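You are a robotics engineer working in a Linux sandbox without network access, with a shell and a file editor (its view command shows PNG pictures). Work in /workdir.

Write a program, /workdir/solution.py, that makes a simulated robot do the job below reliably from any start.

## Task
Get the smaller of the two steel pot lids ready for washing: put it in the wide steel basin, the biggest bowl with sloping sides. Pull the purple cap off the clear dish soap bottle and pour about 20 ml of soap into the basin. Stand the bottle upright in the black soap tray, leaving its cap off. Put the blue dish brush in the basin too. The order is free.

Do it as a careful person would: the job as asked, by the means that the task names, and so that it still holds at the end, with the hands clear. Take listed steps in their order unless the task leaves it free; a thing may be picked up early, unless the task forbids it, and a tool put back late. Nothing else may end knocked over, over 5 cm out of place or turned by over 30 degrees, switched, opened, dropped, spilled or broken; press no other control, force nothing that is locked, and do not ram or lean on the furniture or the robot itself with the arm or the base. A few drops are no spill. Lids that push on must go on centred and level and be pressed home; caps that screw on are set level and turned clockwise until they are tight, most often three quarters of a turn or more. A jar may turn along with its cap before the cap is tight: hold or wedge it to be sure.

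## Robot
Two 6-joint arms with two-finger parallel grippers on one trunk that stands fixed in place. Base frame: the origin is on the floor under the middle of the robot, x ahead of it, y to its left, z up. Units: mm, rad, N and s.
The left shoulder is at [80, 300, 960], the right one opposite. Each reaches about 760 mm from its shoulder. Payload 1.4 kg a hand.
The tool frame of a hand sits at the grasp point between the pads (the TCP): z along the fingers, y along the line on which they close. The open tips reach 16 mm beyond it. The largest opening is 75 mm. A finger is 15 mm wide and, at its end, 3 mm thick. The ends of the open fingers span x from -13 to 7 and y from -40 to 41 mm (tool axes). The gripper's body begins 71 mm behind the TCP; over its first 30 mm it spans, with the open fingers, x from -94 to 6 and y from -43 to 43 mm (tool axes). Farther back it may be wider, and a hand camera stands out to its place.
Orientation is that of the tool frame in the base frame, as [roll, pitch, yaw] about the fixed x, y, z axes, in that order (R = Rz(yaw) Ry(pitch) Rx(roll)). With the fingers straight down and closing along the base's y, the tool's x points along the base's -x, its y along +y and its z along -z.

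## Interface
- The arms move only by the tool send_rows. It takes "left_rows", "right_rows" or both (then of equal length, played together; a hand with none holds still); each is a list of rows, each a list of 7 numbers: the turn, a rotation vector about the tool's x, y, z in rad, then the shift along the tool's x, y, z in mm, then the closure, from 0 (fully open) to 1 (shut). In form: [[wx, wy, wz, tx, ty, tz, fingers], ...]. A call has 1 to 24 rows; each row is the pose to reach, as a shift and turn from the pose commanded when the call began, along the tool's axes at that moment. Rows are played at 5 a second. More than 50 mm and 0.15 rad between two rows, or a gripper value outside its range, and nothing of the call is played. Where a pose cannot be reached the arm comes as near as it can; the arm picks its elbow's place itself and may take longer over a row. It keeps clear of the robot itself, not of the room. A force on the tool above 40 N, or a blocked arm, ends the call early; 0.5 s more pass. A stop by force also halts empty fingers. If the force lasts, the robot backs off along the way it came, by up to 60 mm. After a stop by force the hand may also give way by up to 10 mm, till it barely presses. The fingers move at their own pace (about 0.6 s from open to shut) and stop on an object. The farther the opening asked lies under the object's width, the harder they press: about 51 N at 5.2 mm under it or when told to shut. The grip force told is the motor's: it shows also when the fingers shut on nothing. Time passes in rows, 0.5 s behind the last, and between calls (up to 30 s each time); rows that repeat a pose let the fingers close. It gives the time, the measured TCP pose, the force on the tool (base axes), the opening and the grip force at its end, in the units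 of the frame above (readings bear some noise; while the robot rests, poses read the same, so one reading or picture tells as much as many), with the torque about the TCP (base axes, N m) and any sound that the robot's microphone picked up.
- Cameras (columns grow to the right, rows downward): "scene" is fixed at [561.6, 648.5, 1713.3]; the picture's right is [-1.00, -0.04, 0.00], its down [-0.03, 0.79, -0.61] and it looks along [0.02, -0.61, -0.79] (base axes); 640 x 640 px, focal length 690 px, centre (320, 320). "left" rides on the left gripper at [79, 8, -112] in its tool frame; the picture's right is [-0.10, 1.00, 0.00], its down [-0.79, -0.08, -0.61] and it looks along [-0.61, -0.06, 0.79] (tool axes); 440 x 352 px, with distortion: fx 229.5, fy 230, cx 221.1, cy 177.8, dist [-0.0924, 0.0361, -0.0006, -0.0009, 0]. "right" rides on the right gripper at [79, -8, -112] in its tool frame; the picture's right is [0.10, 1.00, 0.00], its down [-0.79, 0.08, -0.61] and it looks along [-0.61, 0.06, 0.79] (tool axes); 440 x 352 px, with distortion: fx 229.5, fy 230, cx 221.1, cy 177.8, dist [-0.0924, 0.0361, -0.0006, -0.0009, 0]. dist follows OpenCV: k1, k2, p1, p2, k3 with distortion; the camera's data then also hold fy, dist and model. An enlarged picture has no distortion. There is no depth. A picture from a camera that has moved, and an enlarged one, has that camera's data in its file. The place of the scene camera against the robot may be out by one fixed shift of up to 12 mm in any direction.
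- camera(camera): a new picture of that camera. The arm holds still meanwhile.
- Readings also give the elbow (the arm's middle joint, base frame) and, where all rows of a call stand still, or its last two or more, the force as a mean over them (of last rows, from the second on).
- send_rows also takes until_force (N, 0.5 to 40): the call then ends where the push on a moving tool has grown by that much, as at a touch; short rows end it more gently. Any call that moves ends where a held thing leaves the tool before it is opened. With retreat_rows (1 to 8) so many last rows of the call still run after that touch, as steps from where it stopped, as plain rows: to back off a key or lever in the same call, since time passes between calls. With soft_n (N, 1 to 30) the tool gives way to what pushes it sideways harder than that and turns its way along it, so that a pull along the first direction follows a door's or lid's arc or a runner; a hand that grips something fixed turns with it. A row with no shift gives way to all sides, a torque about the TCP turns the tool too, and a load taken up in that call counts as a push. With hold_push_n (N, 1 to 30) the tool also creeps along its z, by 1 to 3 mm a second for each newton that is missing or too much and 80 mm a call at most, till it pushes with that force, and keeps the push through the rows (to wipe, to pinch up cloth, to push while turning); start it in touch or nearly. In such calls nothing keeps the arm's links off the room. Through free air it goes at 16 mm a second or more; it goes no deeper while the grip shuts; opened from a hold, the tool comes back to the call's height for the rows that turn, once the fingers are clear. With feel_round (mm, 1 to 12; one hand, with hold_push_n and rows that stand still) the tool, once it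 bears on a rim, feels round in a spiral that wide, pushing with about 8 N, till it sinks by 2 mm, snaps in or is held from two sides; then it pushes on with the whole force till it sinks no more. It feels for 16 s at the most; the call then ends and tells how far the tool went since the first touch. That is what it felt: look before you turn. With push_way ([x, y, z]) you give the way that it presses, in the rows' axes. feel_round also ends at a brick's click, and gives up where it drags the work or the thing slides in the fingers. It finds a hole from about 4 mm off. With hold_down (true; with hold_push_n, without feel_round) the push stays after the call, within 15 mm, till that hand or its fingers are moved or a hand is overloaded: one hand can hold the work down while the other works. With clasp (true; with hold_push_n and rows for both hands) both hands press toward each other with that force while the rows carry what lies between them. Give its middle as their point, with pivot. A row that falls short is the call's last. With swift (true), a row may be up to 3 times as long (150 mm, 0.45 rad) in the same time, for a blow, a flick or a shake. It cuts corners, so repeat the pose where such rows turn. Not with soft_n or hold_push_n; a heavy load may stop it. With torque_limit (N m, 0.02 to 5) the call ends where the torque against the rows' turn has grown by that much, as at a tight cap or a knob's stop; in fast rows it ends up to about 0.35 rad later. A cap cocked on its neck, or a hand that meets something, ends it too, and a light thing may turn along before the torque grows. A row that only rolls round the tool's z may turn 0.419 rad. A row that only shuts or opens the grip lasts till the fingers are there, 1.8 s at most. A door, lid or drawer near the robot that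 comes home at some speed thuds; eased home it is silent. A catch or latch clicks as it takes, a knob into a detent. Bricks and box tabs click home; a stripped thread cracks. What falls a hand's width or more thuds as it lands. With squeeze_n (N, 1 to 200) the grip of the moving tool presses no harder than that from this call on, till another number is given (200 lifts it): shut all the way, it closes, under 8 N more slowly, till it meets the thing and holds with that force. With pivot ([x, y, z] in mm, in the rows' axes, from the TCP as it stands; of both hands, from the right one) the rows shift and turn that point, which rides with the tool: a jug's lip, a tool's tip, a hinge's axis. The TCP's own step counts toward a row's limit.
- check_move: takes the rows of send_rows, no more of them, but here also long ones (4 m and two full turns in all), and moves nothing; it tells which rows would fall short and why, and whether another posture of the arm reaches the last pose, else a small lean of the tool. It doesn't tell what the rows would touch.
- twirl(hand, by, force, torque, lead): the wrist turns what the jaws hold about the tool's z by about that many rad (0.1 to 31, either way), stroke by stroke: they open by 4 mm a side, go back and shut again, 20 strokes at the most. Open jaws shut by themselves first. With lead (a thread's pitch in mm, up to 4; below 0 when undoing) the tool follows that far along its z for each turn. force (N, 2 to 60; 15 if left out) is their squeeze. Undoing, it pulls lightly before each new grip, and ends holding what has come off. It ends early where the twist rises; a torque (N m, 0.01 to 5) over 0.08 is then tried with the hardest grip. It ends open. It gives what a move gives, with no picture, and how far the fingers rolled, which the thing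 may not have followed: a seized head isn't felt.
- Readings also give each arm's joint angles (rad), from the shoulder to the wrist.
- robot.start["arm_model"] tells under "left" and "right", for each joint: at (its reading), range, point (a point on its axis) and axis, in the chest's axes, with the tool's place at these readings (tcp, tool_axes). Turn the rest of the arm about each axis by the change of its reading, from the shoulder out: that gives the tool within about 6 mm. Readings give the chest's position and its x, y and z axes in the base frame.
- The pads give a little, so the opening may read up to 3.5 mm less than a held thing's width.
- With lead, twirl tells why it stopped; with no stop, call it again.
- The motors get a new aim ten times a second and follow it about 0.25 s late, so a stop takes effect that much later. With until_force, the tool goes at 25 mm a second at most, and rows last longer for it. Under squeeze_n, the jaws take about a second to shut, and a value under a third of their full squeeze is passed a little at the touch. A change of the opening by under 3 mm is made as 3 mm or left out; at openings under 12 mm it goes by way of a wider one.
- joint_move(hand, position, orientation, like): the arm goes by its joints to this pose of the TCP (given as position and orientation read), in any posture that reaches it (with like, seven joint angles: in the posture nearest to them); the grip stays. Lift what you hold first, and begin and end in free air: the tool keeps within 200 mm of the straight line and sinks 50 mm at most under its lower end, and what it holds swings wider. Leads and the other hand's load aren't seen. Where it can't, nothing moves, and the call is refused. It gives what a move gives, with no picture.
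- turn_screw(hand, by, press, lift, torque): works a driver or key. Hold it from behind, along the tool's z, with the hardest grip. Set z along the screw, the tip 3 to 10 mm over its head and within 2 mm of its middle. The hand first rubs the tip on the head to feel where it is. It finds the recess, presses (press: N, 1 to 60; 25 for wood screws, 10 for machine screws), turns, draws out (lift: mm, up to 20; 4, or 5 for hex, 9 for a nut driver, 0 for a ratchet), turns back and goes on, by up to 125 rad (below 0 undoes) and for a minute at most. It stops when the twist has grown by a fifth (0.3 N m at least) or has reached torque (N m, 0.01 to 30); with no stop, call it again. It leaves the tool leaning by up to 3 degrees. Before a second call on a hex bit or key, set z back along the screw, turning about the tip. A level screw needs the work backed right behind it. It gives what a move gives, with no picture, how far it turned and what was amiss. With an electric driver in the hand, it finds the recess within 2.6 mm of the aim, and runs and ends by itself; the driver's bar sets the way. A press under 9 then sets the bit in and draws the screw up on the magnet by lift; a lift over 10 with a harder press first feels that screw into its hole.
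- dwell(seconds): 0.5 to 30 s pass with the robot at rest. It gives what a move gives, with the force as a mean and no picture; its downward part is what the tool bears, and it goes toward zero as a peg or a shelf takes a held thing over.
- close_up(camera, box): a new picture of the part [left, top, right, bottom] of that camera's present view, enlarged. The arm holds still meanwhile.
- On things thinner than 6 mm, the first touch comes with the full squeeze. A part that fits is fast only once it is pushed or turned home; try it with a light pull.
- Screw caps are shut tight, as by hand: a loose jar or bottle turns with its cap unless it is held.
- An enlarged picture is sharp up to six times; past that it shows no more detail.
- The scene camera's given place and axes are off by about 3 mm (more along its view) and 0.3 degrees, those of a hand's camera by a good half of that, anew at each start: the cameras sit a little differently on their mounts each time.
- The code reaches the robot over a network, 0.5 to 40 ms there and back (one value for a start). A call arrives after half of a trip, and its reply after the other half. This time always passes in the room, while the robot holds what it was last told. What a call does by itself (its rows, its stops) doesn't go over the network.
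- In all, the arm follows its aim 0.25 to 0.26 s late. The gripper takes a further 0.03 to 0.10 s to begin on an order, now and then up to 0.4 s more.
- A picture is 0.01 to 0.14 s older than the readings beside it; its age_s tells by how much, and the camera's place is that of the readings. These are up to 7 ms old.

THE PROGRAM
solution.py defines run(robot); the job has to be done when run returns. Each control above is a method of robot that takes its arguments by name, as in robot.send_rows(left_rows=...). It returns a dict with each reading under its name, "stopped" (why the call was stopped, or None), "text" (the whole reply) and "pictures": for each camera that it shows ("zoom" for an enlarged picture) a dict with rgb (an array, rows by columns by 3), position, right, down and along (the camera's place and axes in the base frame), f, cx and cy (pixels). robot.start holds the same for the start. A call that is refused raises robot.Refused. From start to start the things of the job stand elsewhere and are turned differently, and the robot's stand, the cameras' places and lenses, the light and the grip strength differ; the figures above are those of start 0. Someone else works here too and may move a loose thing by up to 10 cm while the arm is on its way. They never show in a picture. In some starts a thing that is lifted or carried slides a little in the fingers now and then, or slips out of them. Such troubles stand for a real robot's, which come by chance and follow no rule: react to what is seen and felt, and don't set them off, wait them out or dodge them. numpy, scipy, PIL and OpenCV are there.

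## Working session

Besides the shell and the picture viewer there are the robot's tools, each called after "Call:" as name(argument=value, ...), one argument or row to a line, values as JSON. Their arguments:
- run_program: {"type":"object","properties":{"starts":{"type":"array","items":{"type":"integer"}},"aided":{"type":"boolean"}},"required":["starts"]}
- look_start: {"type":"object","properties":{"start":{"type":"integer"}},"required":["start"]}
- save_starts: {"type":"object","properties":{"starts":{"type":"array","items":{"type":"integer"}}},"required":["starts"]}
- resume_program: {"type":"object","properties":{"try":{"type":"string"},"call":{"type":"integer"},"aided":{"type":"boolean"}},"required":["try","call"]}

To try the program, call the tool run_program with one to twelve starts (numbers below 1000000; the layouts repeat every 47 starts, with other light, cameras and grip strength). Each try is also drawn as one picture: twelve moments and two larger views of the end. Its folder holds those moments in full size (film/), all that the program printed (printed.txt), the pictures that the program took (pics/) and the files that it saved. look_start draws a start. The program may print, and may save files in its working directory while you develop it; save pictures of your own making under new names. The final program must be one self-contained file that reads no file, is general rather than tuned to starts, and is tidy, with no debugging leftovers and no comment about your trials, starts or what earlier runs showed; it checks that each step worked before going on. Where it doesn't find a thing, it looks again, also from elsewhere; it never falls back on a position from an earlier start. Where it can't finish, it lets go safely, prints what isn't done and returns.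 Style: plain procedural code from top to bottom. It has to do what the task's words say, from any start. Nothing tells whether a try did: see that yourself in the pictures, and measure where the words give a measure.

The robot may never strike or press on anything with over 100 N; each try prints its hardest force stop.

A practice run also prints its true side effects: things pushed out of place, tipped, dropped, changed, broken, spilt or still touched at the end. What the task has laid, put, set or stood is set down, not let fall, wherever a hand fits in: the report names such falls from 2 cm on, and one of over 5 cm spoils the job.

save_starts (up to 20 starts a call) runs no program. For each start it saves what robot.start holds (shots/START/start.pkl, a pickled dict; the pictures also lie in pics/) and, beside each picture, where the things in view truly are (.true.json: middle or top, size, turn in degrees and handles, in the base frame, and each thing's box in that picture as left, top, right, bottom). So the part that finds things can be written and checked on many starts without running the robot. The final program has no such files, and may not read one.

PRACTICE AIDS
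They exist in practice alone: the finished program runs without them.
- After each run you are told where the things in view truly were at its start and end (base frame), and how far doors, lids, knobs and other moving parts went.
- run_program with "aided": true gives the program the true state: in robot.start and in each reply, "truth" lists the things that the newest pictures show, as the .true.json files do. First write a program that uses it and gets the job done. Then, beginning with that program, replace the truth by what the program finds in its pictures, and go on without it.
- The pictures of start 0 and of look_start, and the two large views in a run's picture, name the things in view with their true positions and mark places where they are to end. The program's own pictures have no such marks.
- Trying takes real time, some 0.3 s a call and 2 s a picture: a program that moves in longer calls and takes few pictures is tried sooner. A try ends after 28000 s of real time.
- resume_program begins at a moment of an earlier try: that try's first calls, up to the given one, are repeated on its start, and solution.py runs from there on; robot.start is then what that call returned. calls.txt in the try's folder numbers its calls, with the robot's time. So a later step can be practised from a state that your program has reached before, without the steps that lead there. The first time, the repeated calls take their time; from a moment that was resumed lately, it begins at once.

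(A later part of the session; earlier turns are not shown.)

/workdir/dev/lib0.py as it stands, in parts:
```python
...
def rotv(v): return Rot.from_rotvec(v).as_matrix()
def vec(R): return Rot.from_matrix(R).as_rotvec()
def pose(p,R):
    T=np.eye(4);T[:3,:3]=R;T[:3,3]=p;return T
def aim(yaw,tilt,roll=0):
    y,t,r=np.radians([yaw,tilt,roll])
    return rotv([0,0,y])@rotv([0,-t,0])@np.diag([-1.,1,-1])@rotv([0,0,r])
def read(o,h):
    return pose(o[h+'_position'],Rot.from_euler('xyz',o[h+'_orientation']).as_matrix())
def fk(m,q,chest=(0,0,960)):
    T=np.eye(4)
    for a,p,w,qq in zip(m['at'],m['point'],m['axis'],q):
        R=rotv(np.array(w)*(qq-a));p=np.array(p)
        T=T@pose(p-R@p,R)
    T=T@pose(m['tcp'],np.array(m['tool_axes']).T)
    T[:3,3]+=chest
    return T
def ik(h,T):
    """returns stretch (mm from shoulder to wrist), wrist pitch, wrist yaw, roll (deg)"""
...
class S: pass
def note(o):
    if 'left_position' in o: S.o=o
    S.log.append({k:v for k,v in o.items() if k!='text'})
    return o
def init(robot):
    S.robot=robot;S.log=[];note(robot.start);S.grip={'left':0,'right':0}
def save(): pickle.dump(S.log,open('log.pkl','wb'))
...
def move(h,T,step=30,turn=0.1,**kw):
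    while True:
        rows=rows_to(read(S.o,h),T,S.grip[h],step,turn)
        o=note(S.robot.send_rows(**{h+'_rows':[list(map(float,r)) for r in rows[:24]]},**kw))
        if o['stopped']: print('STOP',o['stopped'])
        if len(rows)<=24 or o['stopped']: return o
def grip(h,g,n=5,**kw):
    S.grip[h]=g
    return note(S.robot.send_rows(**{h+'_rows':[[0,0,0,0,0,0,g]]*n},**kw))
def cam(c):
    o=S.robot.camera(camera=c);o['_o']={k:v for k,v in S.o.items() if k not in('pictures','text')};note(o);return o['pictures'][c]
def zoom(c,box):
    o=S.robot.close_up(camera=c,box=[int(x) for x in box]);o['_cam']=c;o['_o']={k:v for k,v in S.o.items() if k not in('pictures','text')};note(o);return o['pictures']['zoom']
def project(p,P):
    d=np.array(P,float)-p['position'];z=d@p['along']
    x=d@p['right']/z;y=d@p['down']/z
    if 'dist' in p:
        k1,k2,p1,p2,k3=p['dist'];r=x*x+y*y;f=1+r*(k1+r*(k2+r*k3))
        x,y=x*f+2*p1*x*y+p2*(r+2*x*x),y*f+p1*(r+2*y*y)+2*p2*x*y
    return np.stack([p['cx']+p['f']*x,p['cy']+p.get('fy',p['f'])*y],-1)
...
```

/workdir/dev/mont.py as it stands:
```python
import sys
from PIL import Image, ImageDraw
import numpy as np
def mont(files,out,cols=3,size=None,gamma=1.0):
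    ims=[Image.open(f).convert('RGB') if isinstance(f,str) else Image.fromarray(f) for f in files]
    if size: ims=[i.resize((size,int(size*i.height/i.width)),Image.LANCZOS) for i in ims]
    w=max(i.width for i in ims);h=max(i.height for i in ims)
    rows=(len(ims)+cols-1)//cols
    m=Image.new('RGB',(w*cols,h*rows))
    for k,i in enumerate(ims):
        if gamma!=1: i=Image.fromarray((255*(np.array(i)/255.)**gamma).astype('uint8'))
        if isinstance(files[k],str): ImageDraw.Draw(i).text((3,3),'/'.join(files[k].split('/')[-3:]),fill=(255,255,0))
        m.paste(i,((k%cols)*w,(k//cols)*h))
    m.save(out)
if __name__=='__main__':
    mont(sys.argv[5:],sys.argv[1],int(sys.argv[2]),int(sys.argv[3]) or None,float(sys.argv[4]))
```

View /workdir/view/a.png

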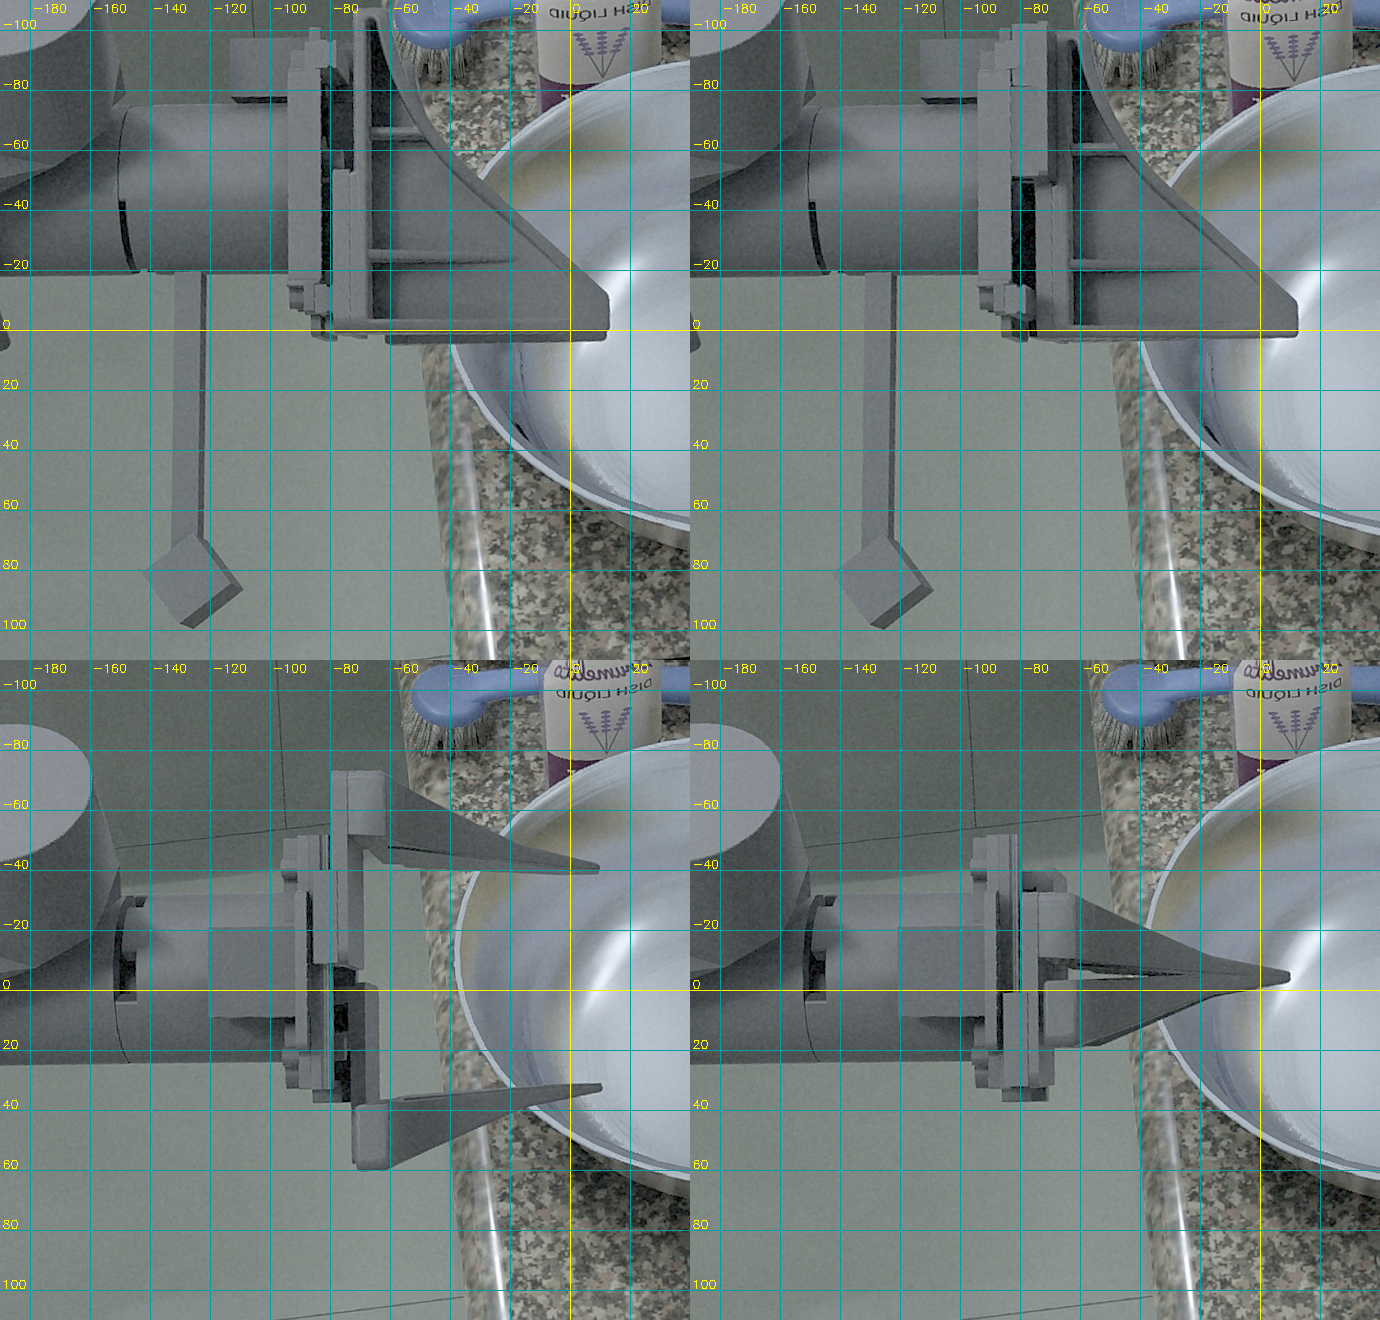

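```bash
cd /workdir; cat > dev/t4.py <<'E'
exec(open('dev/lib0.py').read())
for x in [480,560,600]:
  for yr in [50,70,85]:
    print(x,yr,'R',np.round(ik('right',pose([x,0,1000],aim(yr,68)))),'L',np.round(ik('left',pose([x,0,1065],aim(-yr,65)))),np.round(ik('left',pose([x,0,1105],aim(-yr,65)))))
print()
for b in [(690,60),(755,154),(640,160)]:
  for yaw,t,r in [(15,90,90),(15,90,110),(25,90,110),(15,80,110),(15,100,100),(15,110,90)]:
    R=aim(yaw,t,-r);up=R@(aim(0,68).T@[0,0,1]);M=np.array([b[0]-30,b[1]-40,990]);P=M-74*up
    print(b,yaw,t,r,'up',up.round(2),'tilt %.0f'%np.degrees(np.arccos(up[2])),P.round(),np.round(ik('right',pose(P,R))))
E
python3 dev/t4.py
```

```text
480 50 R [343. -10.  18.  -8.] L [392.  10. -17.   8.] [418.  19. -17.   8.]
480 70 R [372.  -0.  41. -21.] L [419.  20. -40.  23.] [445.  30. -40.  23.]
480 85 R [412.  18.  56. -37.] L [457.  39. -54.  39.] [481.  50. -54.  39.]
560 50 R [406.  -4.  23. -10.] L [449.  17. -22.  11.] [473.  27. -22.  11.]
560 70 R [440.  10.  45. -24.] L [482.  32. -43.  26.] [505.  45. -43.  26.]
560 85 R [484.  35.  58. -41.] L [524.  66. -56.  44.] [545.  70. -56.  44.]
600 50 R [440.   1.  25. -11.] L [481.  23. -24.  12.] [503.  35. -24.  12.]
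600 70 R [476.  18.  46. -25.] L [515.  49. -44.  27.] [536.  56. -44.  27.]
600 85 R [521.  55.  59. -43.] L [558.  66. -57.  45.] [579.  69. -57.  45.]

(690, 60) 15 90 90 up [-0.6  0.8  0. ] tilt 90 [705. -39. 990.] [446. -41. -14. -90.]
(690, 60) 15 90 110 up [-0.59  0.74 -0.32] tilt 108 [ 703.  -35. 1013.] [ 447.  -40.  -14. -110.]
(690, 60) 25 90 110 up [-0.71  0.63 -0.32] tilt 108 [ 712.  -27. 1013.] [ 448.  -39.   -1. -110.]
(690, 60) 15 80 110 up [-0.64  0.73 -0.25] tilt 104 [ 707.  -34. 1008.] [ 457.  -23.  -14. -108.]
(690, 60) 15 100 100 up [-0.57  0.79 -0.22] tilt 103 [ 702.  -39. 1007.] [ 448.  -55.  -14. -102.]
(690, 60) 15 110 90 up [-0.58  0.8  -0.13] tilt 97 [703. -40. 999.] [460. -67. -13. -95.]
(755, 154) 15 90 90 up [-0.6  0.8  0. ] tilt 90 [770.  55. 990.] [550. -11. -18. -90.]
(755, 154) 15 90 110 up [-0.59  0.74 -0.32] tilt 108 [ 768.   59. 1013.] [ 551.  -10.  -19. -110.]
(755, 154) 25 90 110 up [-0.71  0.63 -0.32] tilt 108 [ 777.   67. 1013.] [ 550.  -10.   -6. -110.]
(755, 154) 15 80 110 up [-0.64  0.73 -0.25] tilt 104 [ 772.   60. 1008.] [ 560.    4.  -18. -107.]
(755, 154) 15 100 100 up [-0.57  0.79 -0.22] tilt 103 [ 767.   55. 1007.] [ 552.  -25.  -18. -103.]
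(755, 154) 15 110 90 up [-0.58  0.8  -0.13] tilt 97 [768.  54. 999.] [564. -39. -17. -96.]
(640, 160) 15 90 90 up [-0.6  0.8  0. ] tilt 90 [655.  61. 990.] [462. -37. -25. -90.]
(640, 160) 15 90 110 up [-0.59  0.74 -0.32] tilt 108 [ 653.   65. 1013.] [ 463.  -36.  -26. -110.]
(640, 160) 25 90 110 up [-0.71  0.63 -0.32] tilt 108 [ 662.   73. 1013.] [ 459.  -37.  -13. -110.]
(640, 160) 15 80 110 up [-0.64  0.73 -0.25] tilt 104 [ 657.   66. 1008.] [ 473.  -18.  -25. -105.]
(640, 160) 15 100 100 up [-0.57  0.79 -0.22] tilt 103 [ 652.   61. 1007.] [ 464.  -52.  -25. -105.]
(640, 160) 15 110 90 up [-0.58  0.8  -0.13] tilt 97 [653.  60. 999.] [476. -64. -23. -99.]
```

```bash
cd /workdir; cat > dev/e3.py <<'E'
def say(s,h):
    o=S.o;print(s,o['time_s'],o[h+'_position'],'F',o[h+'_wrist_force'],'w',o[h+'_gripper_width'],o[h+'_gripper_force'],[ (k,v) for k,v in o.items() if 'sound' in k or 'heard' in k])
def tr(o,names):
    for t in o['truth']:
        if t['name'] in names: print('   ',{k:v for k,v in t.items() if k in('name','centre','tilt','yaw')})
def run(robot):
    init(robot)
    T={t['name']:t for t in robot.start['truth']}
    p=robot.start['pictures']['scene']
    bot=np.array(T['dish soap bottle']['centre']);bas=np.array(T['steel basin']['centre'])
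    h='right'
    move(h,pose([430,-300,980],aim(0,15)))
    yaw=(T['dish soap bottle']['yaw']+90)%180-90
    R=aim(yaw,68);G=np.r_[bot[:2],950]-3*R[:,2]
    S.grip[h]=0.15
    move(h,pose(G-150*R[:,2],R));move(h,pose(G-70*R[:,2],R));move(h,pose(G-70*R[:,2],R));cam(h)
    move(h,pose(G,R),step=12);say('at',h);cam(h)
    grip(h,1,8,squeeze_n=30);say('grip',h);cam(h)
    move(h,pose(G+[0,0,60],R),step=12);say('lift',h);cam(h);zoom(h,[110,0,330,176])
    U=np.array([520,-20,1020.]);Ru=aim(70,68)
    move(h,pose(U,Ru),step=20);move(h,pose(U,Ru));say('uncap',h)
    tr(S.robot.camera(camera='scene'),['bottle cap','dish soap bottle'])
    h='left';C=U+3*Ru[:,2]+[0,0,66];Rl=aim(-70,62)
    move(h,pose([400,300,980],aim(0,15)))
    S.grip[h]=0.25
    move(h,pose(C-130*Rl[:,2],Rl));move(h,pose(C-60*Rl[:,2],Rl));move(h,pose(C-60*Rl[:,2],Rl));cam(h)
    move(h,pose(C-3*Rl[:,2],Rl),step=10);say('at cap',h);cam(h);cam('right')
    grip(h,1,8,squeeze_n=40);say('grip',h);cam(h)
    for k in range(1,7):
        move(h,pose(read(S.o,h)[:3,3]+[0,0,8],Rl),step=4);say('pull',h);say('    ','right')
    print(S.o['text'])
    cam(h);cam('right');tr(S.robot.camera(camera='scene'),['bottle cap','dish soap bottle'])
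    move(h,pose(C+[0,0,50]-100*Rl[:,2],Rl))
    move(h,pose([500,300,1080],aim(0,50)))
    save()
E
cat dev/lib0.py dev/e3.py > solution.py
```

```text
(no output)
```

Call:
run_program(
  starts=[0],
  aided=true,
)

```text
start 0: the program ran to its end; ended at 39 s after 36 calls; force stops 0; side effects: dish soap is still touched; dish soap/cap is still touched; picture: runs/008_start0/film.png
truly, at the start (base frame, mm): small steel lid middle [653.0, 311.0, 887.0], turned -163.0 degrees; steel basin middle [690.0, 60.0, 905.0], turned -180.0 degrees; dish soap bottle middle [650.0, -120.0, 942.0], turned 180.0 degrees; black soap tray top [670.0, -320.0, 863.0], turned 180.0 degrees; dish brush middle [670.0, -180.0, 880.0], turned -180.0 degrees; soap tray middle [675.0, -319.0, 877.0], turned 180.0 degrees; scouring pad middle [696.0, -329.0, 870.0]; bottle cap middle [650.0, -120.0, 1015.0], turned 180.0 degrees
truly, at the end (base frame, mm): small steel lid middle [653.0, 311.0, 887.0], turned -163.0 degrees; steel basin middle [690.0, 60.0, 905.0], turned -180.0 degrees; dish soap bottle middle [512.0, -19.0, 1029.0], turned -110.0 degrees; black soap tray top [670.0, -320.0, 863.0], turned 180.0 degrees; dish brush middle [670.0, -180.0, 880.0], turned -180.0 degrees; bottle cap middle [510.0, 296.0, 1088.0], turned -44.0 degrees; soap tray middle [675.0, -319.0, 877.0], turned 180.0 degrees; scouring pad middle [696.0, -329.0, 870.0]; teaspoon middle [895.0, -75.0, 867.0], turned 174.0 degrees; teaspoon middle [900.0, -120.0, 867.0], turned -170.0 degrees
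truly, parts that move: top drawer slides from 0 (shut) to 515 (open) mm: -0 at the start, -0 to -0 on the way, -0 at the end; second drawer slides from 0 (shut) to 515 (open) mm: 0 at the start, 0 to 0 on the way, 0 at the end
at 7.5 [645.8, -120.0, 953.2] F [-6.7, -3.3, -0.7] w 64.1 0.1 []
grip 10.4 [647.3, -120.9, 954.4] F [-1.9, -0.3, 0.8] w 41.7 29.6 []
lift 12.0 [646.2, -120.2, 986.6] F [0.0, -0.7, -3.6] w 41.7 30.0 []
uncap 15.9 [519.7, -20.2, 1023.6] F [-4.1, -1.1, -0.7] w 41.7 30.5 []
    {'name': 'dish soap bottle', 'centre': [513.0, -24.0, 1015.0], 'yaw': -111.0, 'tilt': 2}
    {'name': 'bottle cap', 'centre': [516.0, -25.0, 1089.0], 'yaw': -111.0, 'tilt': 2}
at cap 24.4 [518.0, -9.2, 1083.7] F [-5.6, 4.3, -1.6] w 56.0 0.0 []
grip 27.4 [515.4, -15.7, 1082.7] F [-4.9, 2.2, 0.5] w 25.8 37.5 []
pull 28.6 [515.5, -16.2, 1083.2] F [5.3, -1.6, 3.5] w 25.8 37.7 []
     28.6 [522.7, -21.9, 1023.6] F [-2.6, -0.7, -0.9] w 41.4 29.1 []
pull 29.5 [515.7, -16.3, 1084.5] F [-2.0, 1.3, -0.3] w 25.8 37.7 []
     29.5 [523.1, -21.7, 1024.4] F [-3.5, -1.5, -1.1] w 41.4 29.3 []
pull 30.6 [515.7, -16.1, 1086.0] F [2.7, -0.8, -1.0] w 25.8 37.7 []
     30.6 [523.6, -21.2, 1025.4] F [-2.7, -2.2, -0.1] w 41.4 29.3 []
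pull 31.7 [515.3, -15.4, 1088.5] F [2.5, 0.6, -1.7] w 25.8 37.9 []
     31.7 [524.2, -20.1, 1027.5] F [-2.7, -0.9, -1.0] w 41.4 29.1 []
pull 32.8 [515.3, -14.5, 1090.1] F [-2.6, 1.7, -5.9] w 25.8 36.8 []
     32.8 [524.1, -19.0, 1028.8] F [-2.5, -1.9, -1.0] w 41.4 29.4 []
pull 34.0 [515.2, -12.6, 1092.3] F [-2.4, -0.1, -5.8] w 25.8 36.9 []
     34.0 [523.8, -18.1, 1030.8] F [-3.1, -1.3, -0.1] w 41.4 29.2 []
time_s: 34.0
left_position: [515.2, -12.6, 1092.3]
left_orientation: [3.138, 1.063, 1.927]
left_wrist_force: [-2.4, -0.1, -5.8]
left_torque: [0.03, 0.04, 0.0]
left_gripper_width: 25.8
left_gripper_force: 36.9
left_joint angles: [0.445, 0.538, 0.0, 0.993, 0.698, 0.92, -0.44]
left_elbow: [200.1, 232.9, 1186.9]
right_position: [523.8, -18.1, 1030.8]
right_orientation: [-3.021, 1.211, -1.792]
right_wrist_force: [-3.1, -1.3, -0.1]
right_torque: [-0.04, 0.03, 0.0]
right_gripper_width: 41.4
right_gripper_force: 29.2
right_joint angles: [0.349, 0.415, 0.0, 1.532, 0.147, 0.77, -0.438]
right_elbow: [179.0, -257.1, 1201.9]
left joints allow a turn about the tool's z of: [1.571, -2.443]
chest position: [-0.1, 0.0, 960.0]
chest axes: [[1.0, 0.0, 0.0], [0.0, 1.0, 0.0], [0.0, 0.0, 1.0]]
    {'name': 'dish soap bottle', 'centre': [518.0, -21.0, 1023.0], 'yaw': -111.0, 'tilt': 3}
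    {'name': 'bottle cap', 'centre': [518.0, -25.0, 1096.0], 'yaw': -111.0, 'tilt': 3}
```

```bash
cd /workdir; cd runs/008_start0; python3 ../../dev/mont.py ../../view/a.png 4 440 0.8 $(ls pics/*.png | tail -n +4 | grep -v scene) ; ls pics/*scene.png film; cat calls.txt | tr '\n' ';'
```

```text
pics/000_scene.png
pics/017_scene.png
pics/039_scene.png

film:
00_0s.png
01_6s.png
02_6s.png
03_12s.png
04_16s.png
05_22s.png
06_22s.png
07_27s.png
08_33s.png
09_34s.png
10_34s.png
11_39s.png
1 1.4 s send_rows;2 3.9 s send_rows;3 5.0 s send_rows;4 5.7 s send_rows;5 5.7 s camera;6 7.5 s send_rows;7 7.5 s camera;8 10.4 s send_rows;9 10.4 s camera;10 12.0 s send_rows;11 12.0 s camera;12 12.0 s close_up;13 15.2 s send_rows;14 15.9 s send_rows;15 15.9 s camera;16 17.2 s send_rows;17 20.8 s send_rows;18 22.0 s send_rows;19 22.7 s send_rows;20 22.7 s camera;21 24.4 s send_rows;22 24.5 s camera;23 24.5 s camera;24 27.4 s send_rows;25 27.4 s camera;26 28.6 s send_rows;27 29.5 s send_rows;28 30.6 s send_rows;29 31.7 s send_rows;30 32.8 s send_rows;31 34.0 s send_rows;32 34.0 s camera;33 34.0 s camera;34 34.0 s camera;35 35.6 s send_rows;36 38.7 s send_rows;
```

View /workdir/view/a.png

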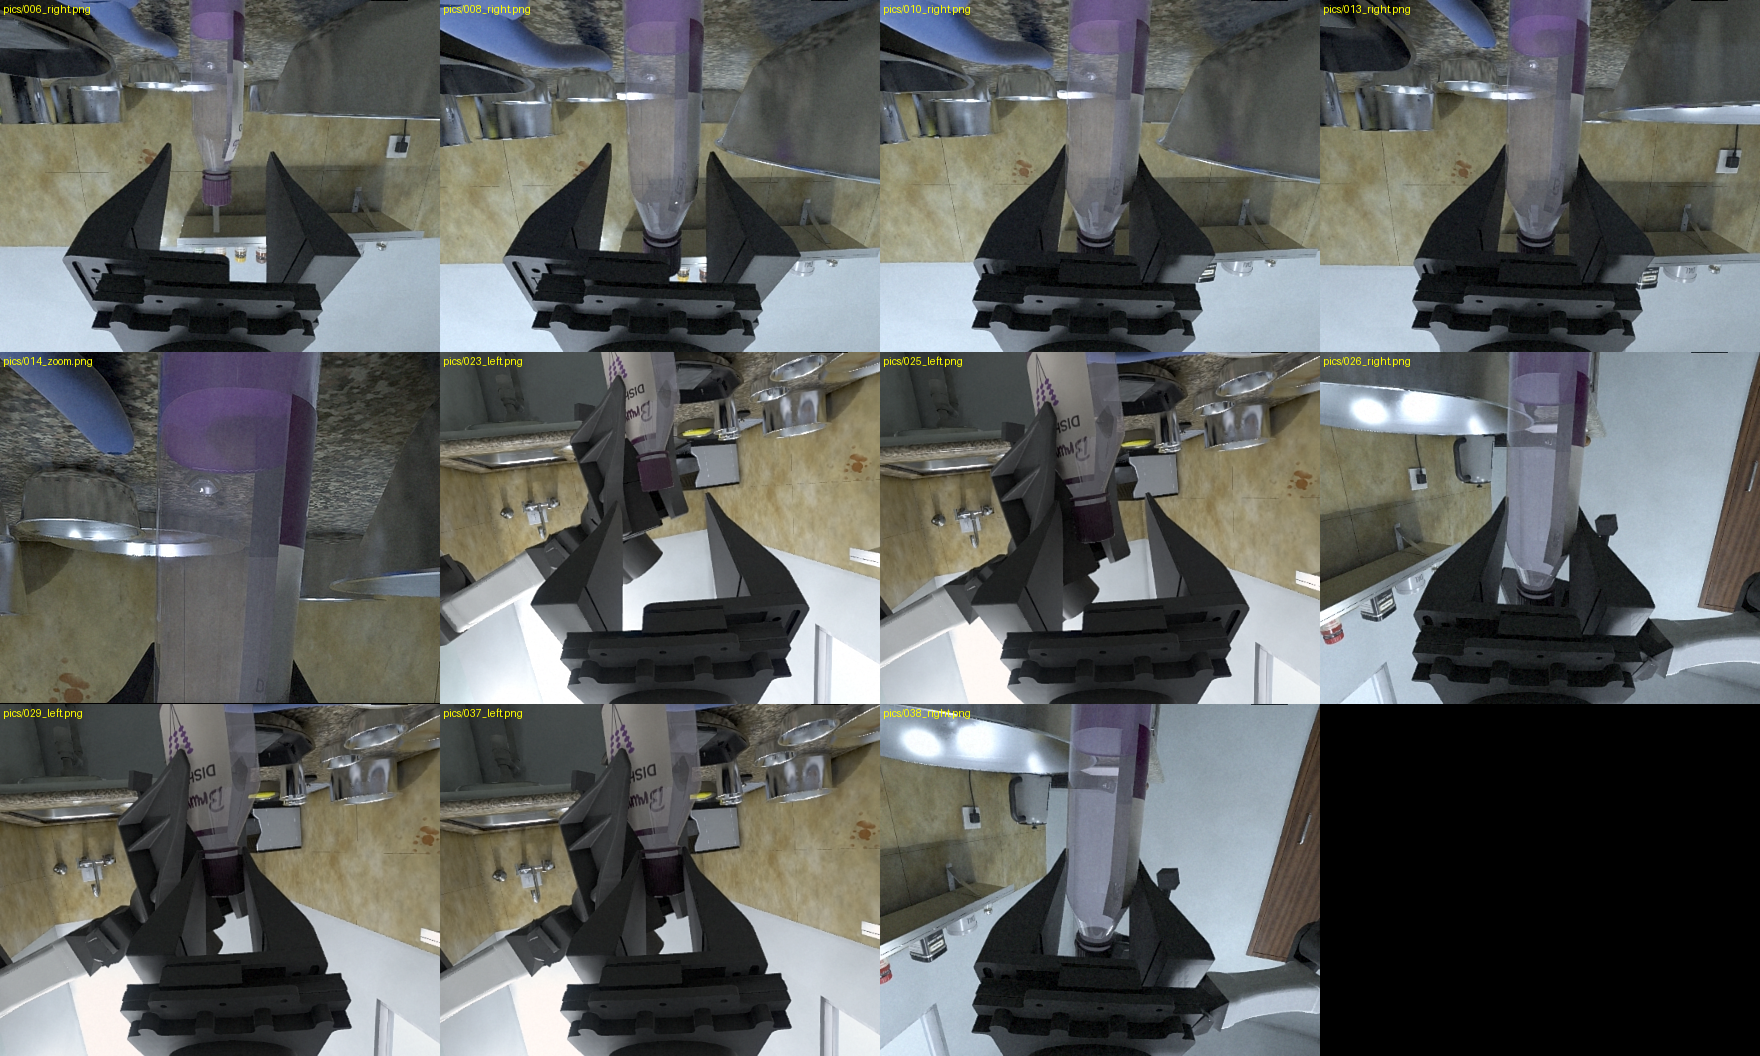

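```bash
cd /workdir; python3 - <<'E'
s=open('dev/lib0.py').read()
s=s.replace("S.grip={'left':0,'right':0}","S.grip={'left':0,'right':0};S.cmd={h:read(robot.start,h) for h in S.grip}")
s=s.replace("        if o['stopped']: print('STOP',o['stopped'])\n","        r=rows[:24][-1];S.cmd[h]=S.cmd[h]@pose(r[3:6],rotv(r[:3]));S.log[-1]['_cmd']=dict(S.cmd);S.log[-1]['_h']=h\n        if o['stopped']: print('STOP',o['stopped'])\n")
open('dev/lib0.py','w').write(s)
E
cat > dev/e4.py <<'E'
def run(robot):
    init(robot)
    rng=np.random.default_rng(1)
    for h,y in [('left',300),('right',-300)]:
        move(h,pose([430,y,980],aim(0,15)))
        move(h,pose([500,y,1080],aim(0,50)))
        for k in range(22):
            G=pose([620+rng.uniform(-60,60),y+rng.uniform(-60,60),1080+rng.uniform(-40,40)],aim(rng.uniform(-10,10),70+rng.uniform(-8,8),rng.uniform(-8,8)))
            move(h,G,step=30 if k%2 else 10)
            if k%4==0:
                note(robot.dwell(seconds=2));S.log[-1]['_cmd']=dict(S.cmd);S.log[-1]['_h']=h;S.log[-1]['_dw']=1
    save()
E
cat dev/lib0.py dev/e4.py > solution.py
cat > dev/t5.py <<'E'
exec(open('dev/lib0.py').read())
import sys
from scipy.optimize import least_squares
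np.set_printoptions(suppress=True,linewidth=200)
L=pickle.load(open(sys.argv[1]+'/log.pkl','rb'))
prev={h:np.array(L[0][h+'_joint angles']) for h in['left','right']}
J=[0,1,3,4,5,6]
for o in L[1:]:
    if '_cmd' not in o: continue
    h=o['_h'];m=L[0]['arm_model'][h];q=np.array(o[h+'_joint angles']);C=o['_cmd'][h]
    def sol(C):
        def f(x):
            qq=q.copy();qq[J]=x;T=fk(m,qq);return np.r_[(T-C)[:3,3],200*vec(T[:3,:3]@C[:3,:3].T)]
        return least_squares(f,q[J]).x
    A=read(o,h)
    if h=='left' or len(sys.argv)>2: print(h[0],'dw' if '_dw' in o else '  ','dq',np.round((q-prev[h])[J]*1000).astype(int),'lag',np.round((sol(C)-sol(A))*1000).astype(int),'mm',(C-A)[:3,3].round(0),o[h+'_wrist_force'])
    prev[h]=q
E
```

```text
(no output)
```

Call:
run_program(
  starts=[5],
)

```text
start 5: the program ran to its end; ended at 115 s after 60 calls; force stops 0; side effects: none; picture: runs/009_start5/film.png
truly, at the start (base frame, mm): small steel lid middle [729.0, 377.0, 887.0], turned 17.0 degrees; steel basin middle [690.0, 110.0, 905.0], turned -180.0 degrees; dish soap bottle middle [650.0, -70.0, 942.0], turned -180.0 degrees; black soap tray top [670.0, -270.0, 863.0], turned 180.0 degrees; dish brush middle [670.0, -130.0, 880.0], turned -180.0 degrees; soap tray middle [675.0, -269.0, 877.0], turned 180.0 degrees; scouring pad middle [696.0, -279.0, 870.0]; bottle cap middle [650.0, -70.0, 1015.0], turned -180.0 degrees
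truly, at the end (base frame, mm): small steel lid middle [729.0, 377.0, 887.0], turned 17.0 degrees; steel basin middle [690.0, 110.0, 905.0], turned -180.0 degrees; dish soap bottle middle [650.0, -70.0, 942.0], turned -180.0 degrees; black soap tray top [670.0, -270.0, 863.0], turned 180.0 degrees; dish brush middle [670.0, -130.0, 880.0], turned -180.0 degrees; soap tray middle [675.0, -269.0, 877.0], turned 180.0 degrees; scouring pad middle [696.0, -279.0, 870.0]; bottle cap middle [650.0, -70.0, 1015.0], turned -180.0 degrees; steel tumbler middle [860.0, -400.0, 911.0], turned 180.0 degrees; small steel bowl middle [890.0, -175.0, 880.0], turned -180.0 degrees; small steel bowl middle [930.0, -300.0, 880.0], turned -180.0 degrees; steel tumbler middle [930.0, -495.0, 911.0], turned -180.0 degrees; teaspoon middle [900.0, -70.0, 867.0], turned -170.0 degrees; top drawer middle [829.0, -145.0, 724.0], slid to -0.0 (shut 0.0, open 515.0)
truly, parts that move: top drawer slides from 0 (shut) to 515 (open) mm: -0 at the start, -0 to -0 on the way, -0 at the end
```

```bash
cd /workdir; python3 dev/t5.py $(ls -d runs/*start5 | tail -1)
```

```text
l    dq [  -2 -155 -159   68   -5    3] lag [ -3 -11  -2  -6  -1   0] mm [2. 1. 5.] [-1.1, 1.4, -3.7]
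l    dq [ -10 -252   94 -484   -7   -1] lag [  4 -12  11  -9   6   5] mm [-1. -1.  2.] [0.1, -1.4, -0.7]
l    dq [ -72  260   19 -570   77   48] lag [  1  12 -13  -2   6   9] mm [ 3.  0. -1.] [2.4, 0.4, 1.4]
l dw dq [0 2 0 0 0 0] lag [  1  12 -12  -2   5   9] mm [ 3.  0. -0.] [-1.9, -0.8, 0.3]
l    dq [  46  112 -166  -56 -245  -96] lag [  5  12 -22   4  -5  -5] mm [ 4. -4.  3.] [-7.3, -0.9, -3.7]
l    dq [ -51 -131  117  178   72   21] lag [ -3 -13   3   8   1   4] mm [-3.  2.  4.] [6.3, 0.2, 3.0]
l    dq [ 138 -131   81  -35   87  -99] lag [  6 -21  20 -12   5  -6] mm [-4. -2.  4.] [6.0, 0.0, 2.7]
l    dq [-112  393 -554  222 -106  -63] lag [ -3  18 -23  13  -6  -5] mm [ 3.  1. -3.] [-8.5, -1.1, -4.7]
l dw dq [ 0  0 -1  0  0  0] lag [ -2  18 -23  14  -4  -5] mm [ 2.  1. -3.] [-7.0, -1.4, -3.5]
l    dq [ 208 -232  443 -295  347  147] lag [-1 -6  1  0  6  6] mm [-1.  1.  3.] [-0.7, 1.0, -0.1]
l    dq [-208 -252  360 -131 -419 -107] lag [  0 -11   0   3   1  -4] mm [-2.  0.  5.] [0.1, -1.2, -1.9]
l    dq [ 133  241 -456  227  269   93] lag [  1  16 -27  19   0  10] mm [ 3. -1. -0.] [-9.1, 2.0, -4.3]
l    dq [-127 -110  129   92  -33    3] lag [  0 -13   8   6  -1   1] mm [-4. -0.  2.] [5.4, -0.9, 1.9]
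l dw dq [0 0 0 2 0 0] lag [ -1 -13   7   7  -3   0] mm [-4. -0.  2.] [5.0, -0.6, 2.1]
l    dq [ 230  -73  171 -267  246  133] lag [  6 -16  22 -25  11   8] mm [-3. -1.  3.] [3.3, 1.0, 1.0]
l    dq [  4  14  35 -86 -28  52] lag [  0  11  10 -16  -5   4] mm [ 2. -1. -7.] [-0.3, 0.2, 3.1]
l    dq [-168   73 -251  389 -107  -38] lag [ -2  11 -16  13  -2  -8] mm [ 2.  1. -1.] [-6.8, -0.8, -3.6]
l    dq [ -33  248 -178 -186 -328 -267] lag [ -4  10  -8 -17  -6  -5] mm [4. 2. 2.] [-6.8, -0.9, -3.0]
l dw dq [0 0 0 0 0 0] lag [ -4  12 -11 -13  -8  -6] mm [4. 2. 1.] [-5.4, -1.3, -2.1]
l    dq [-124   -4   29  -72  -50  183] lag [  1 -13   9 -14  -1   7] mm [-1. -1.  7.] [10.2, 2.0, 2.9]
l    dq [ 216   11 -199  257  185   24] lag [ 2  9 -7  9  0  6] mm [ 1. -2. -4.] [-9.6, 1.5, -5.2]
l    dq [-33 -16 187 -75 -81 -55] lag [ -4 -22   7  -5  -7  -5] mm [-2.  1. 10.] [10.8, -0.3, 4.2]
l    dq [ -56 -366  519 -302  173   55] lag [ -5 -12  12 -14  -3   4] mm [-2.  2.  3.] [5.0, 0.0, 1.9]
l dw dq [ 0  0  0  0 -2  0] lag [ -5 -12  11 -13  -3   4] mm [-2.  2.  3.] [4.2, 0.5, 1.9]
l    dq [ -49  366 -643  289 -158   13] lag [ 1  3 13 -7 -2  8] mm [ 0. -1. -7.] [-12.0, -1.4, -5.6]
l    dq [  89  122  -47   30   -6 -150] lag [ 6  9 -2  0  2 -8] mm [ 1. -3. -5.] [-7.9, 0.7, -2.1]
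l    dq [  70 -181  347 -265  173  122] lag [  2 -15  12  -4   2   7] mm [-3. -1.  4.] [9.8, 1.1, 2.0]
l    dq [-204  -47  -96  201 -206  -25] lag [ -5 -14 -13   9  -5  -4] mm [-2.  2. 12.] [-6.1, -1.0, -3.5]
l dw dq [ 0 -2 -3  1  0  0] lag [ -3 -14  -8   7  -5  -4] mm [-2.  1. 10.] [-1.0, 0.1, -2.3]
l    dq [ 180 -208  339 -106  150  -10] lag [  0 -14  10  -6   2  -6] mm [-2.  1.  4.] [4.7, 0.7, 0.3]
```

```bash
cd /workdir; cat > dev/e5.py <<'E'
def run(robot):
    init(robot);S.grip={'left':1,'right':1}
    h='right';bas=np.array([690,60,905.])
    upT=aim(0,68).T@[0,0,1]
    def at(roll,t=90):
        R=aim(15,t,-roll);return R
    M=np.array([bas[0]-40,bas[1]-30,990]);P=M-74*(at(105)@upT)+[0,0,10]
    Up=pose(P+[0,0,15],aim(15,68))
    move(h,Up,step=20);move(h,Up)
    p=cam('scene');zoom(h,[140,0,300,128])
    u,v=project(p,M)
    for roll in [80,88,92,96,100,104]:
        move(h,pose(P,at(roll)));move(h,pose(P,at(roll)))
        note(robot.dwell(seconds=2))
        o=robot.close_up(camera='scene',box=[int(u-110),int(v-90),int(u+110),int(v+130)])
        print(roll,S.o['time_s'],[ (t['centre'],t['tilt']) for t in o['truth'] if t['name']=='dish soap bottle'],'read tilt %.1f'%np.degrees(np.arccos(read(S.o,h)[2,:3]@upT)),[k for k in S.o if 'left' not in k and 'right' not in k])
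        cam(h)
    move(h,Up,step=20);move(h,Up);zoom(h,[140,0,300,128])
    save()
E
cat dev/lib0.py dev/e5.py > solution.py
```

```text
(no output)
```

Call:
resume_program(
  try="008_start0",
  call=36,
  aided=true,
)

```text
start 0: the program ran to its end; ended at 75 s after 37 calls; force stops 0; side effects: basin was pushed out of place; dish soap is still touched; dish soap/cap is still touched; picture: runs/010_start0/film.png
truly, at the start (base frame, mm): small steel lid middle [653.0, 311.0, 887.0], turned -163.0 degrees; steel basin middle [690.0, 60.0, 905.0], turned -180.0 degrees; dish soap bottle middle [650.0, -120.0, 942.0], turned 180.0 degrees; black soap tray top [670.0, -320.0, 863.0], turned 180.0 degrees; dish brush middle [670.0, -180.0, 880.0], turned -180.0 degrees; soap tray middle [675.0, -319.0, 877.0], turned 180.0 degrees; scouring pad middle [696.0, -329.0, 870.0]; bottle cap middle [650.0, -120.0, 1015.0], turned 180.0 degrees
truly, at the end (base frame, mm): small steel lid middle [653.0, 311.0, 887.0], turned -163.0 degrees; steel basin middle [754.0, 103.0, 905.0], turned -153.0 degrees; dish soap bottle middle [692.0, -32.0, 1015.0], turned -166.0 degrees; dish brush middle [670.0, -180.0, 880.0], turned -180.0 degrees; bottle cap middle [510.0, 297.0, 1085.0], turned -43.0 degrees; teaspoon middle [895.0, -75.0, 867.0], turned 174.0 degrees; teaspoon middle [900.0, -120.0, 867.0], turned -170.0 degrees; small steel bowl middle [890.0, -225.0, 880.0], turned -180.0 degrees; soap tray middle [675.0, -319.0, 877.0], turned 180.0 degrees; scouring pad middle [696.0, -329.0, 870.0]; top drawer middle [829.0, -195.0, 724.0], slid to -0.0 (shut 0.0, open 515.0); small steel bowl middle [930.0, -350.0, 880.0], turned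 -180.0 degrees
truly, parts that move: top drawer slides from 0 (shut) to 515 (open) mm: -0 at the start, -0 to -0 on the way, -0 at the end; second drawer slides from 0 (shut) to 515 (open) mm: 0 at the start, 0 to 0 on the way, 0 at the end
80 49.0 [([703.0, -35.0, 1008.0], 77)] read tilt 80.9 ['stopped', 'text', 'time_s', 'chest position', 'chest axes', 'truth', 'pictures']
88 53.2 [([703.0, -38.0, 1011.0], 85)] read tilt 88.2 ['stopped', 'text', 'time_s', 'chest position', 'chest axes', 'truth', 'pictures']
92 57.3 [([703.0, -38.0, 1011.0], 89)] read tilt 91.9 ['stopped', 'text', 'time_s', 'chest position', 'chest axes', 'truth', 'pictures']
96 61.4 [([704.0, -39.0, 1013.0], 93)] read tilt 95.8 ['stopped', 'text', 'time_s', 'chest position', 'chest axes', 'truth', 'pictures']
100 65.5 [([703.0, -39.0, 1014.0], 97)] read tilt 99.6 ['stopped', 'text', 'time_s', 'chest position', 'chest axes', 'truth', 'pictures']
104 69.5 [([703.0, -39.0, 1015.0], 101)] read tilt 103.2 ['stopped', 'text', 'time_s', 'chest position', 'chest axes', 'truth', 'pictures']
```

```bash
cd /workdir/runs/010_start0; ls pics | grep png | tr '\n' ' '; python3 ../../dev/mont.py ../../view/a.png 4 440 0.8 $(ls pics/*scene.png | tail -1) $(ls pics/*zoom.png | sed -n '1p;4p;5p;6p;7p;8p') $(ls pics/*right.png | tail -1)
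```

```text
047_scene.png 048_zoom.png 053_zoom.png 054_right.png 058_zoom.png 059_right.png 064_zoom.png 065_right.png 070_zoom.png 071_right.png 075_zoom.png 076_right.png 081_zoom.png 082_right.png 086_zoom.png 
```

View /workdir/view/a.png

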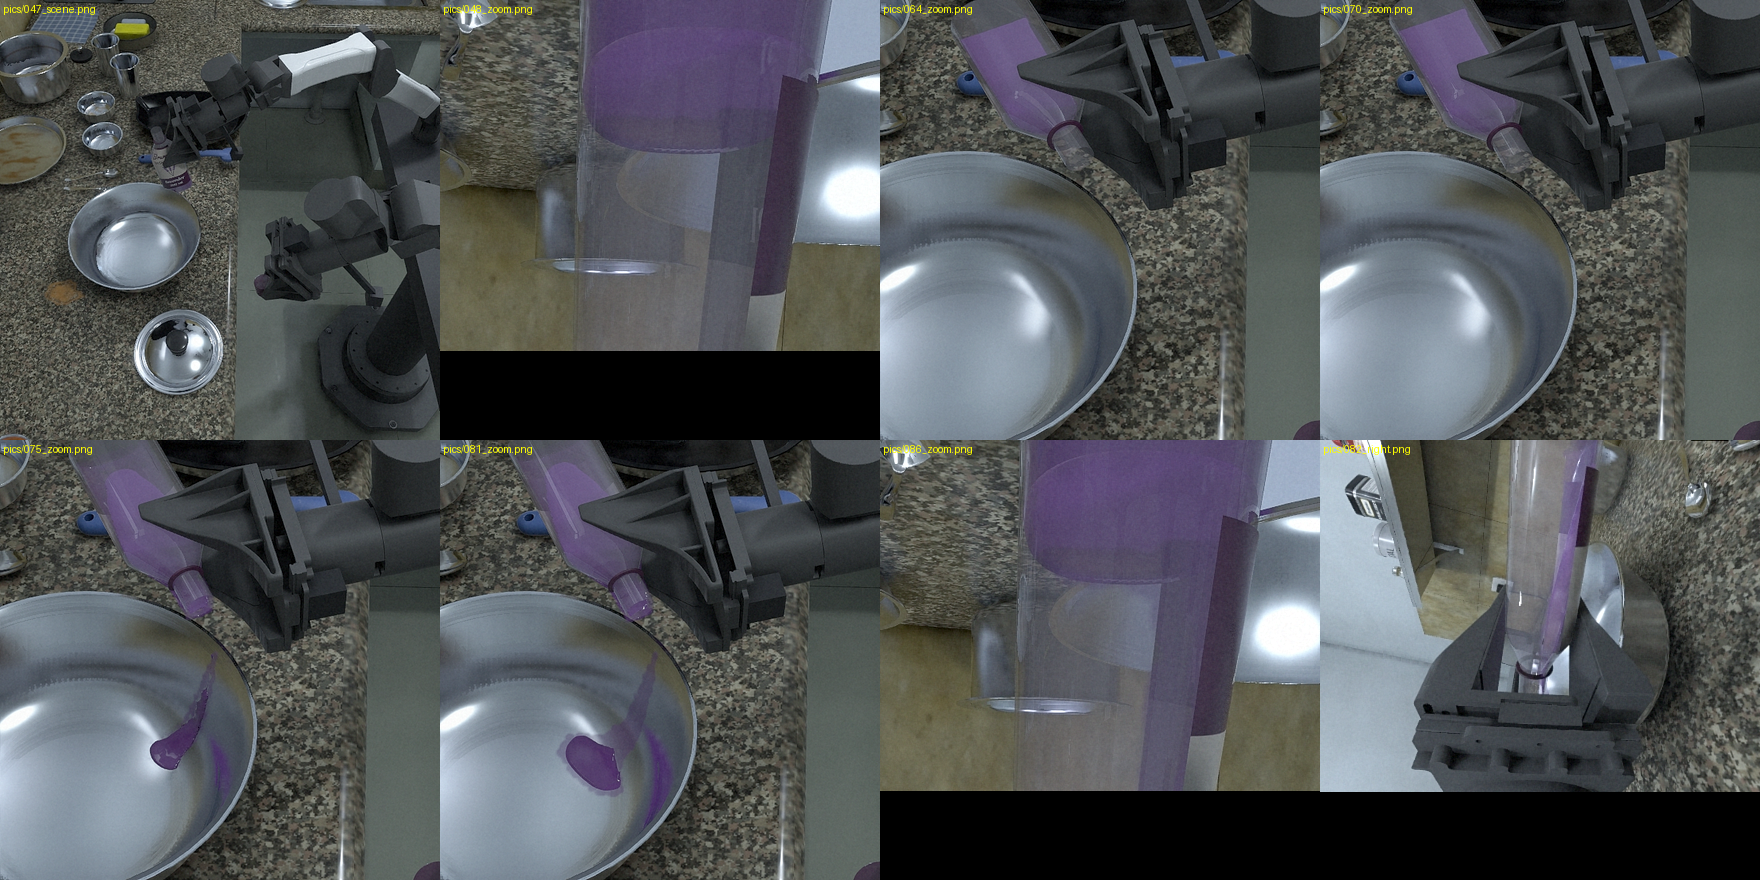

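```bash
cd /workdir; cat > dev/e5.py <<'E'
def run(robot):
    init(robot);S.grip={'left':1,'right':1}
    h='right';bas=np.array([690,60,905.])
    upT=aim(0,68).T@[0,0,1]
    def at(roll,t=90):
        R=aim(15,t,-roll);return R
    M=np.array([bas[0]-15,bas[1]-15,990]);P=M-74*(at(105)@upT)+[0,0,10]
    Up=pose(P+[-20,0,70],aim(15,68))
    A=read(S.o,h);A[2,3]=1090;move(h,A)
    move(h,Up,step=20);move(h,Up)
    p=cam('scene');zoom(h,[140,0,300,128])
    u,v=project(p,[690,60,865])
    for roll,wait in [(99,1),(102,3),(105,3),(108,3),(112,3),(116,6)]:
        move(h,pose(P+[0,0,40],at(70)));move(h,pose(P,at(90)));move(h,pose(P,at(roll)))
        for k in range(3):
            note(robot.dwell(seconds=wait))
            zoom('scene',[u-80,v-100,u+80,v+60])
        o=S.log[-1]
        print(roll,S.o['time_s'],[ (t['centre'],t['tilt']) for t in o['truth'] if t['name']=='dish soap bottle'],'read tilt %.1f'%np.degrees(np.arccos(read(S.o,h)[2,:3]@upT)))
        move(h,pose(P+[0,0,40],at(70)));move(h,Up,step=20);zoom(h,[140,0,300,128]);note(robot.dwell(seconds=8));zoom(h,[140,0,300,128])
        zoom('scene',[u-80,v-100,u+80,v+60])
    save()
E
cat dev/lib0.py dev/e5.py > solution.py
```

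```text
(no output)
```

Call:
resume_program(
  try="008_start0",
  call=36,
  aided=true,
)

```text
start 0: the program ran to its end; ended at 217 s after 95 calls; force stops 0; side effects: dish soap is still touched; dish soap/cap is still touched; picture: runs/011_start0/film.png
truly, at the start (base frame, mm): small steel lid middle [653.0, 311.0, 887.0], turned -163.0 degrees; steel basin middle [690.0, 60.0, 905.0], turned -180.0 degrees; dish soap bottle middle [650.0, -120.0, 942.0], turned 180.0 degrees; black soap tray top [670.0, -320.0, 863.0], turned 180.0 degrees; dish brush middle [670.0, -180.0, 880.0], turned -180.0 degrees; soap tray middle [675.0, -319.0, 877.0], turned 180.0 degrees; scouring pad middle [696.0, -329.0, 870.0]; bottle cap middle [650.0, -120.0, 1015.0], turned 180.0 degrees
truly, at the end (base frame, mm): small steel lid middle [653.0, 311.0, 887.0], turned -163.0 degrees; steel basin middle [690.0, 60.0, 905.0], turned 180.0 degrees; dish soap bottle middle [709.0, -16.0, 1081.0], turned -162.0 degrees; dish brush middle [670.0, -180.0, 880.0], turned -180.0 degrees; bottle cap middle [511.0, 299.0, 1082.0], turned -43.0 degrees; teaspoon middle [895.0, -75.0, 867.0], turned 174.0 degrees; teaspoon middle [900.0, -120.0, 867.0], turned -170.0 degrees; small steel bowl middle [890.0, -225.0, 880.0], turned -180.0 degrees; soap tray middle [675.0, -319.0, 877.0], turned 180.0 degrees; scouring pad middle [696.0, -329.0, 870.0]
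99 53.1 [([730.0, -26.0, 1010.0], 96)] read tilt 98.5
102 81.4 [([730.0, -27.0, 1011.0], 99)] read tilt 101.4
105 109.3 [([730.0, -26.0, 1012.0], 102)] read tilt 104.3
108 137.8 [([730.0, -27.0, 1016.0], 104)] read tilt 106.6
112 166.1 [([730.0, -24.0, 1014.0], 108)] read tilt 110.5
116 204.0 [([728.0, -24.0, 1015.0], 112)] read tilt 114.3
```

```bash
cd /workdir; cat > dev/t6.py <<'E'
import pickle,sys,numpy as np,cv2
from mont import mont
L=pickle.load(open(sys.argv[1]+'/log.pkl','rb'))
Z=[o for o in L if '_cam' in o][1:]
ims=[]
for o in Z:
    im=o['pictures']['zoom']['rgb'];im=cv2.resize(im,(300,int(300*im.shape[0]/im.shape[1])),interpolation=cv2.INTER_AREA)
    cv2.putText(im,str(o['_o']['time_s']),(2,14),0,.5,(255,255,0));ims.append(im)
mont(ims,'view/a.png',6,None,0.8)
E
python3 dev/t6.py $(ls -d runs/*start0 | tail -1)
```

```text
(no output)
```

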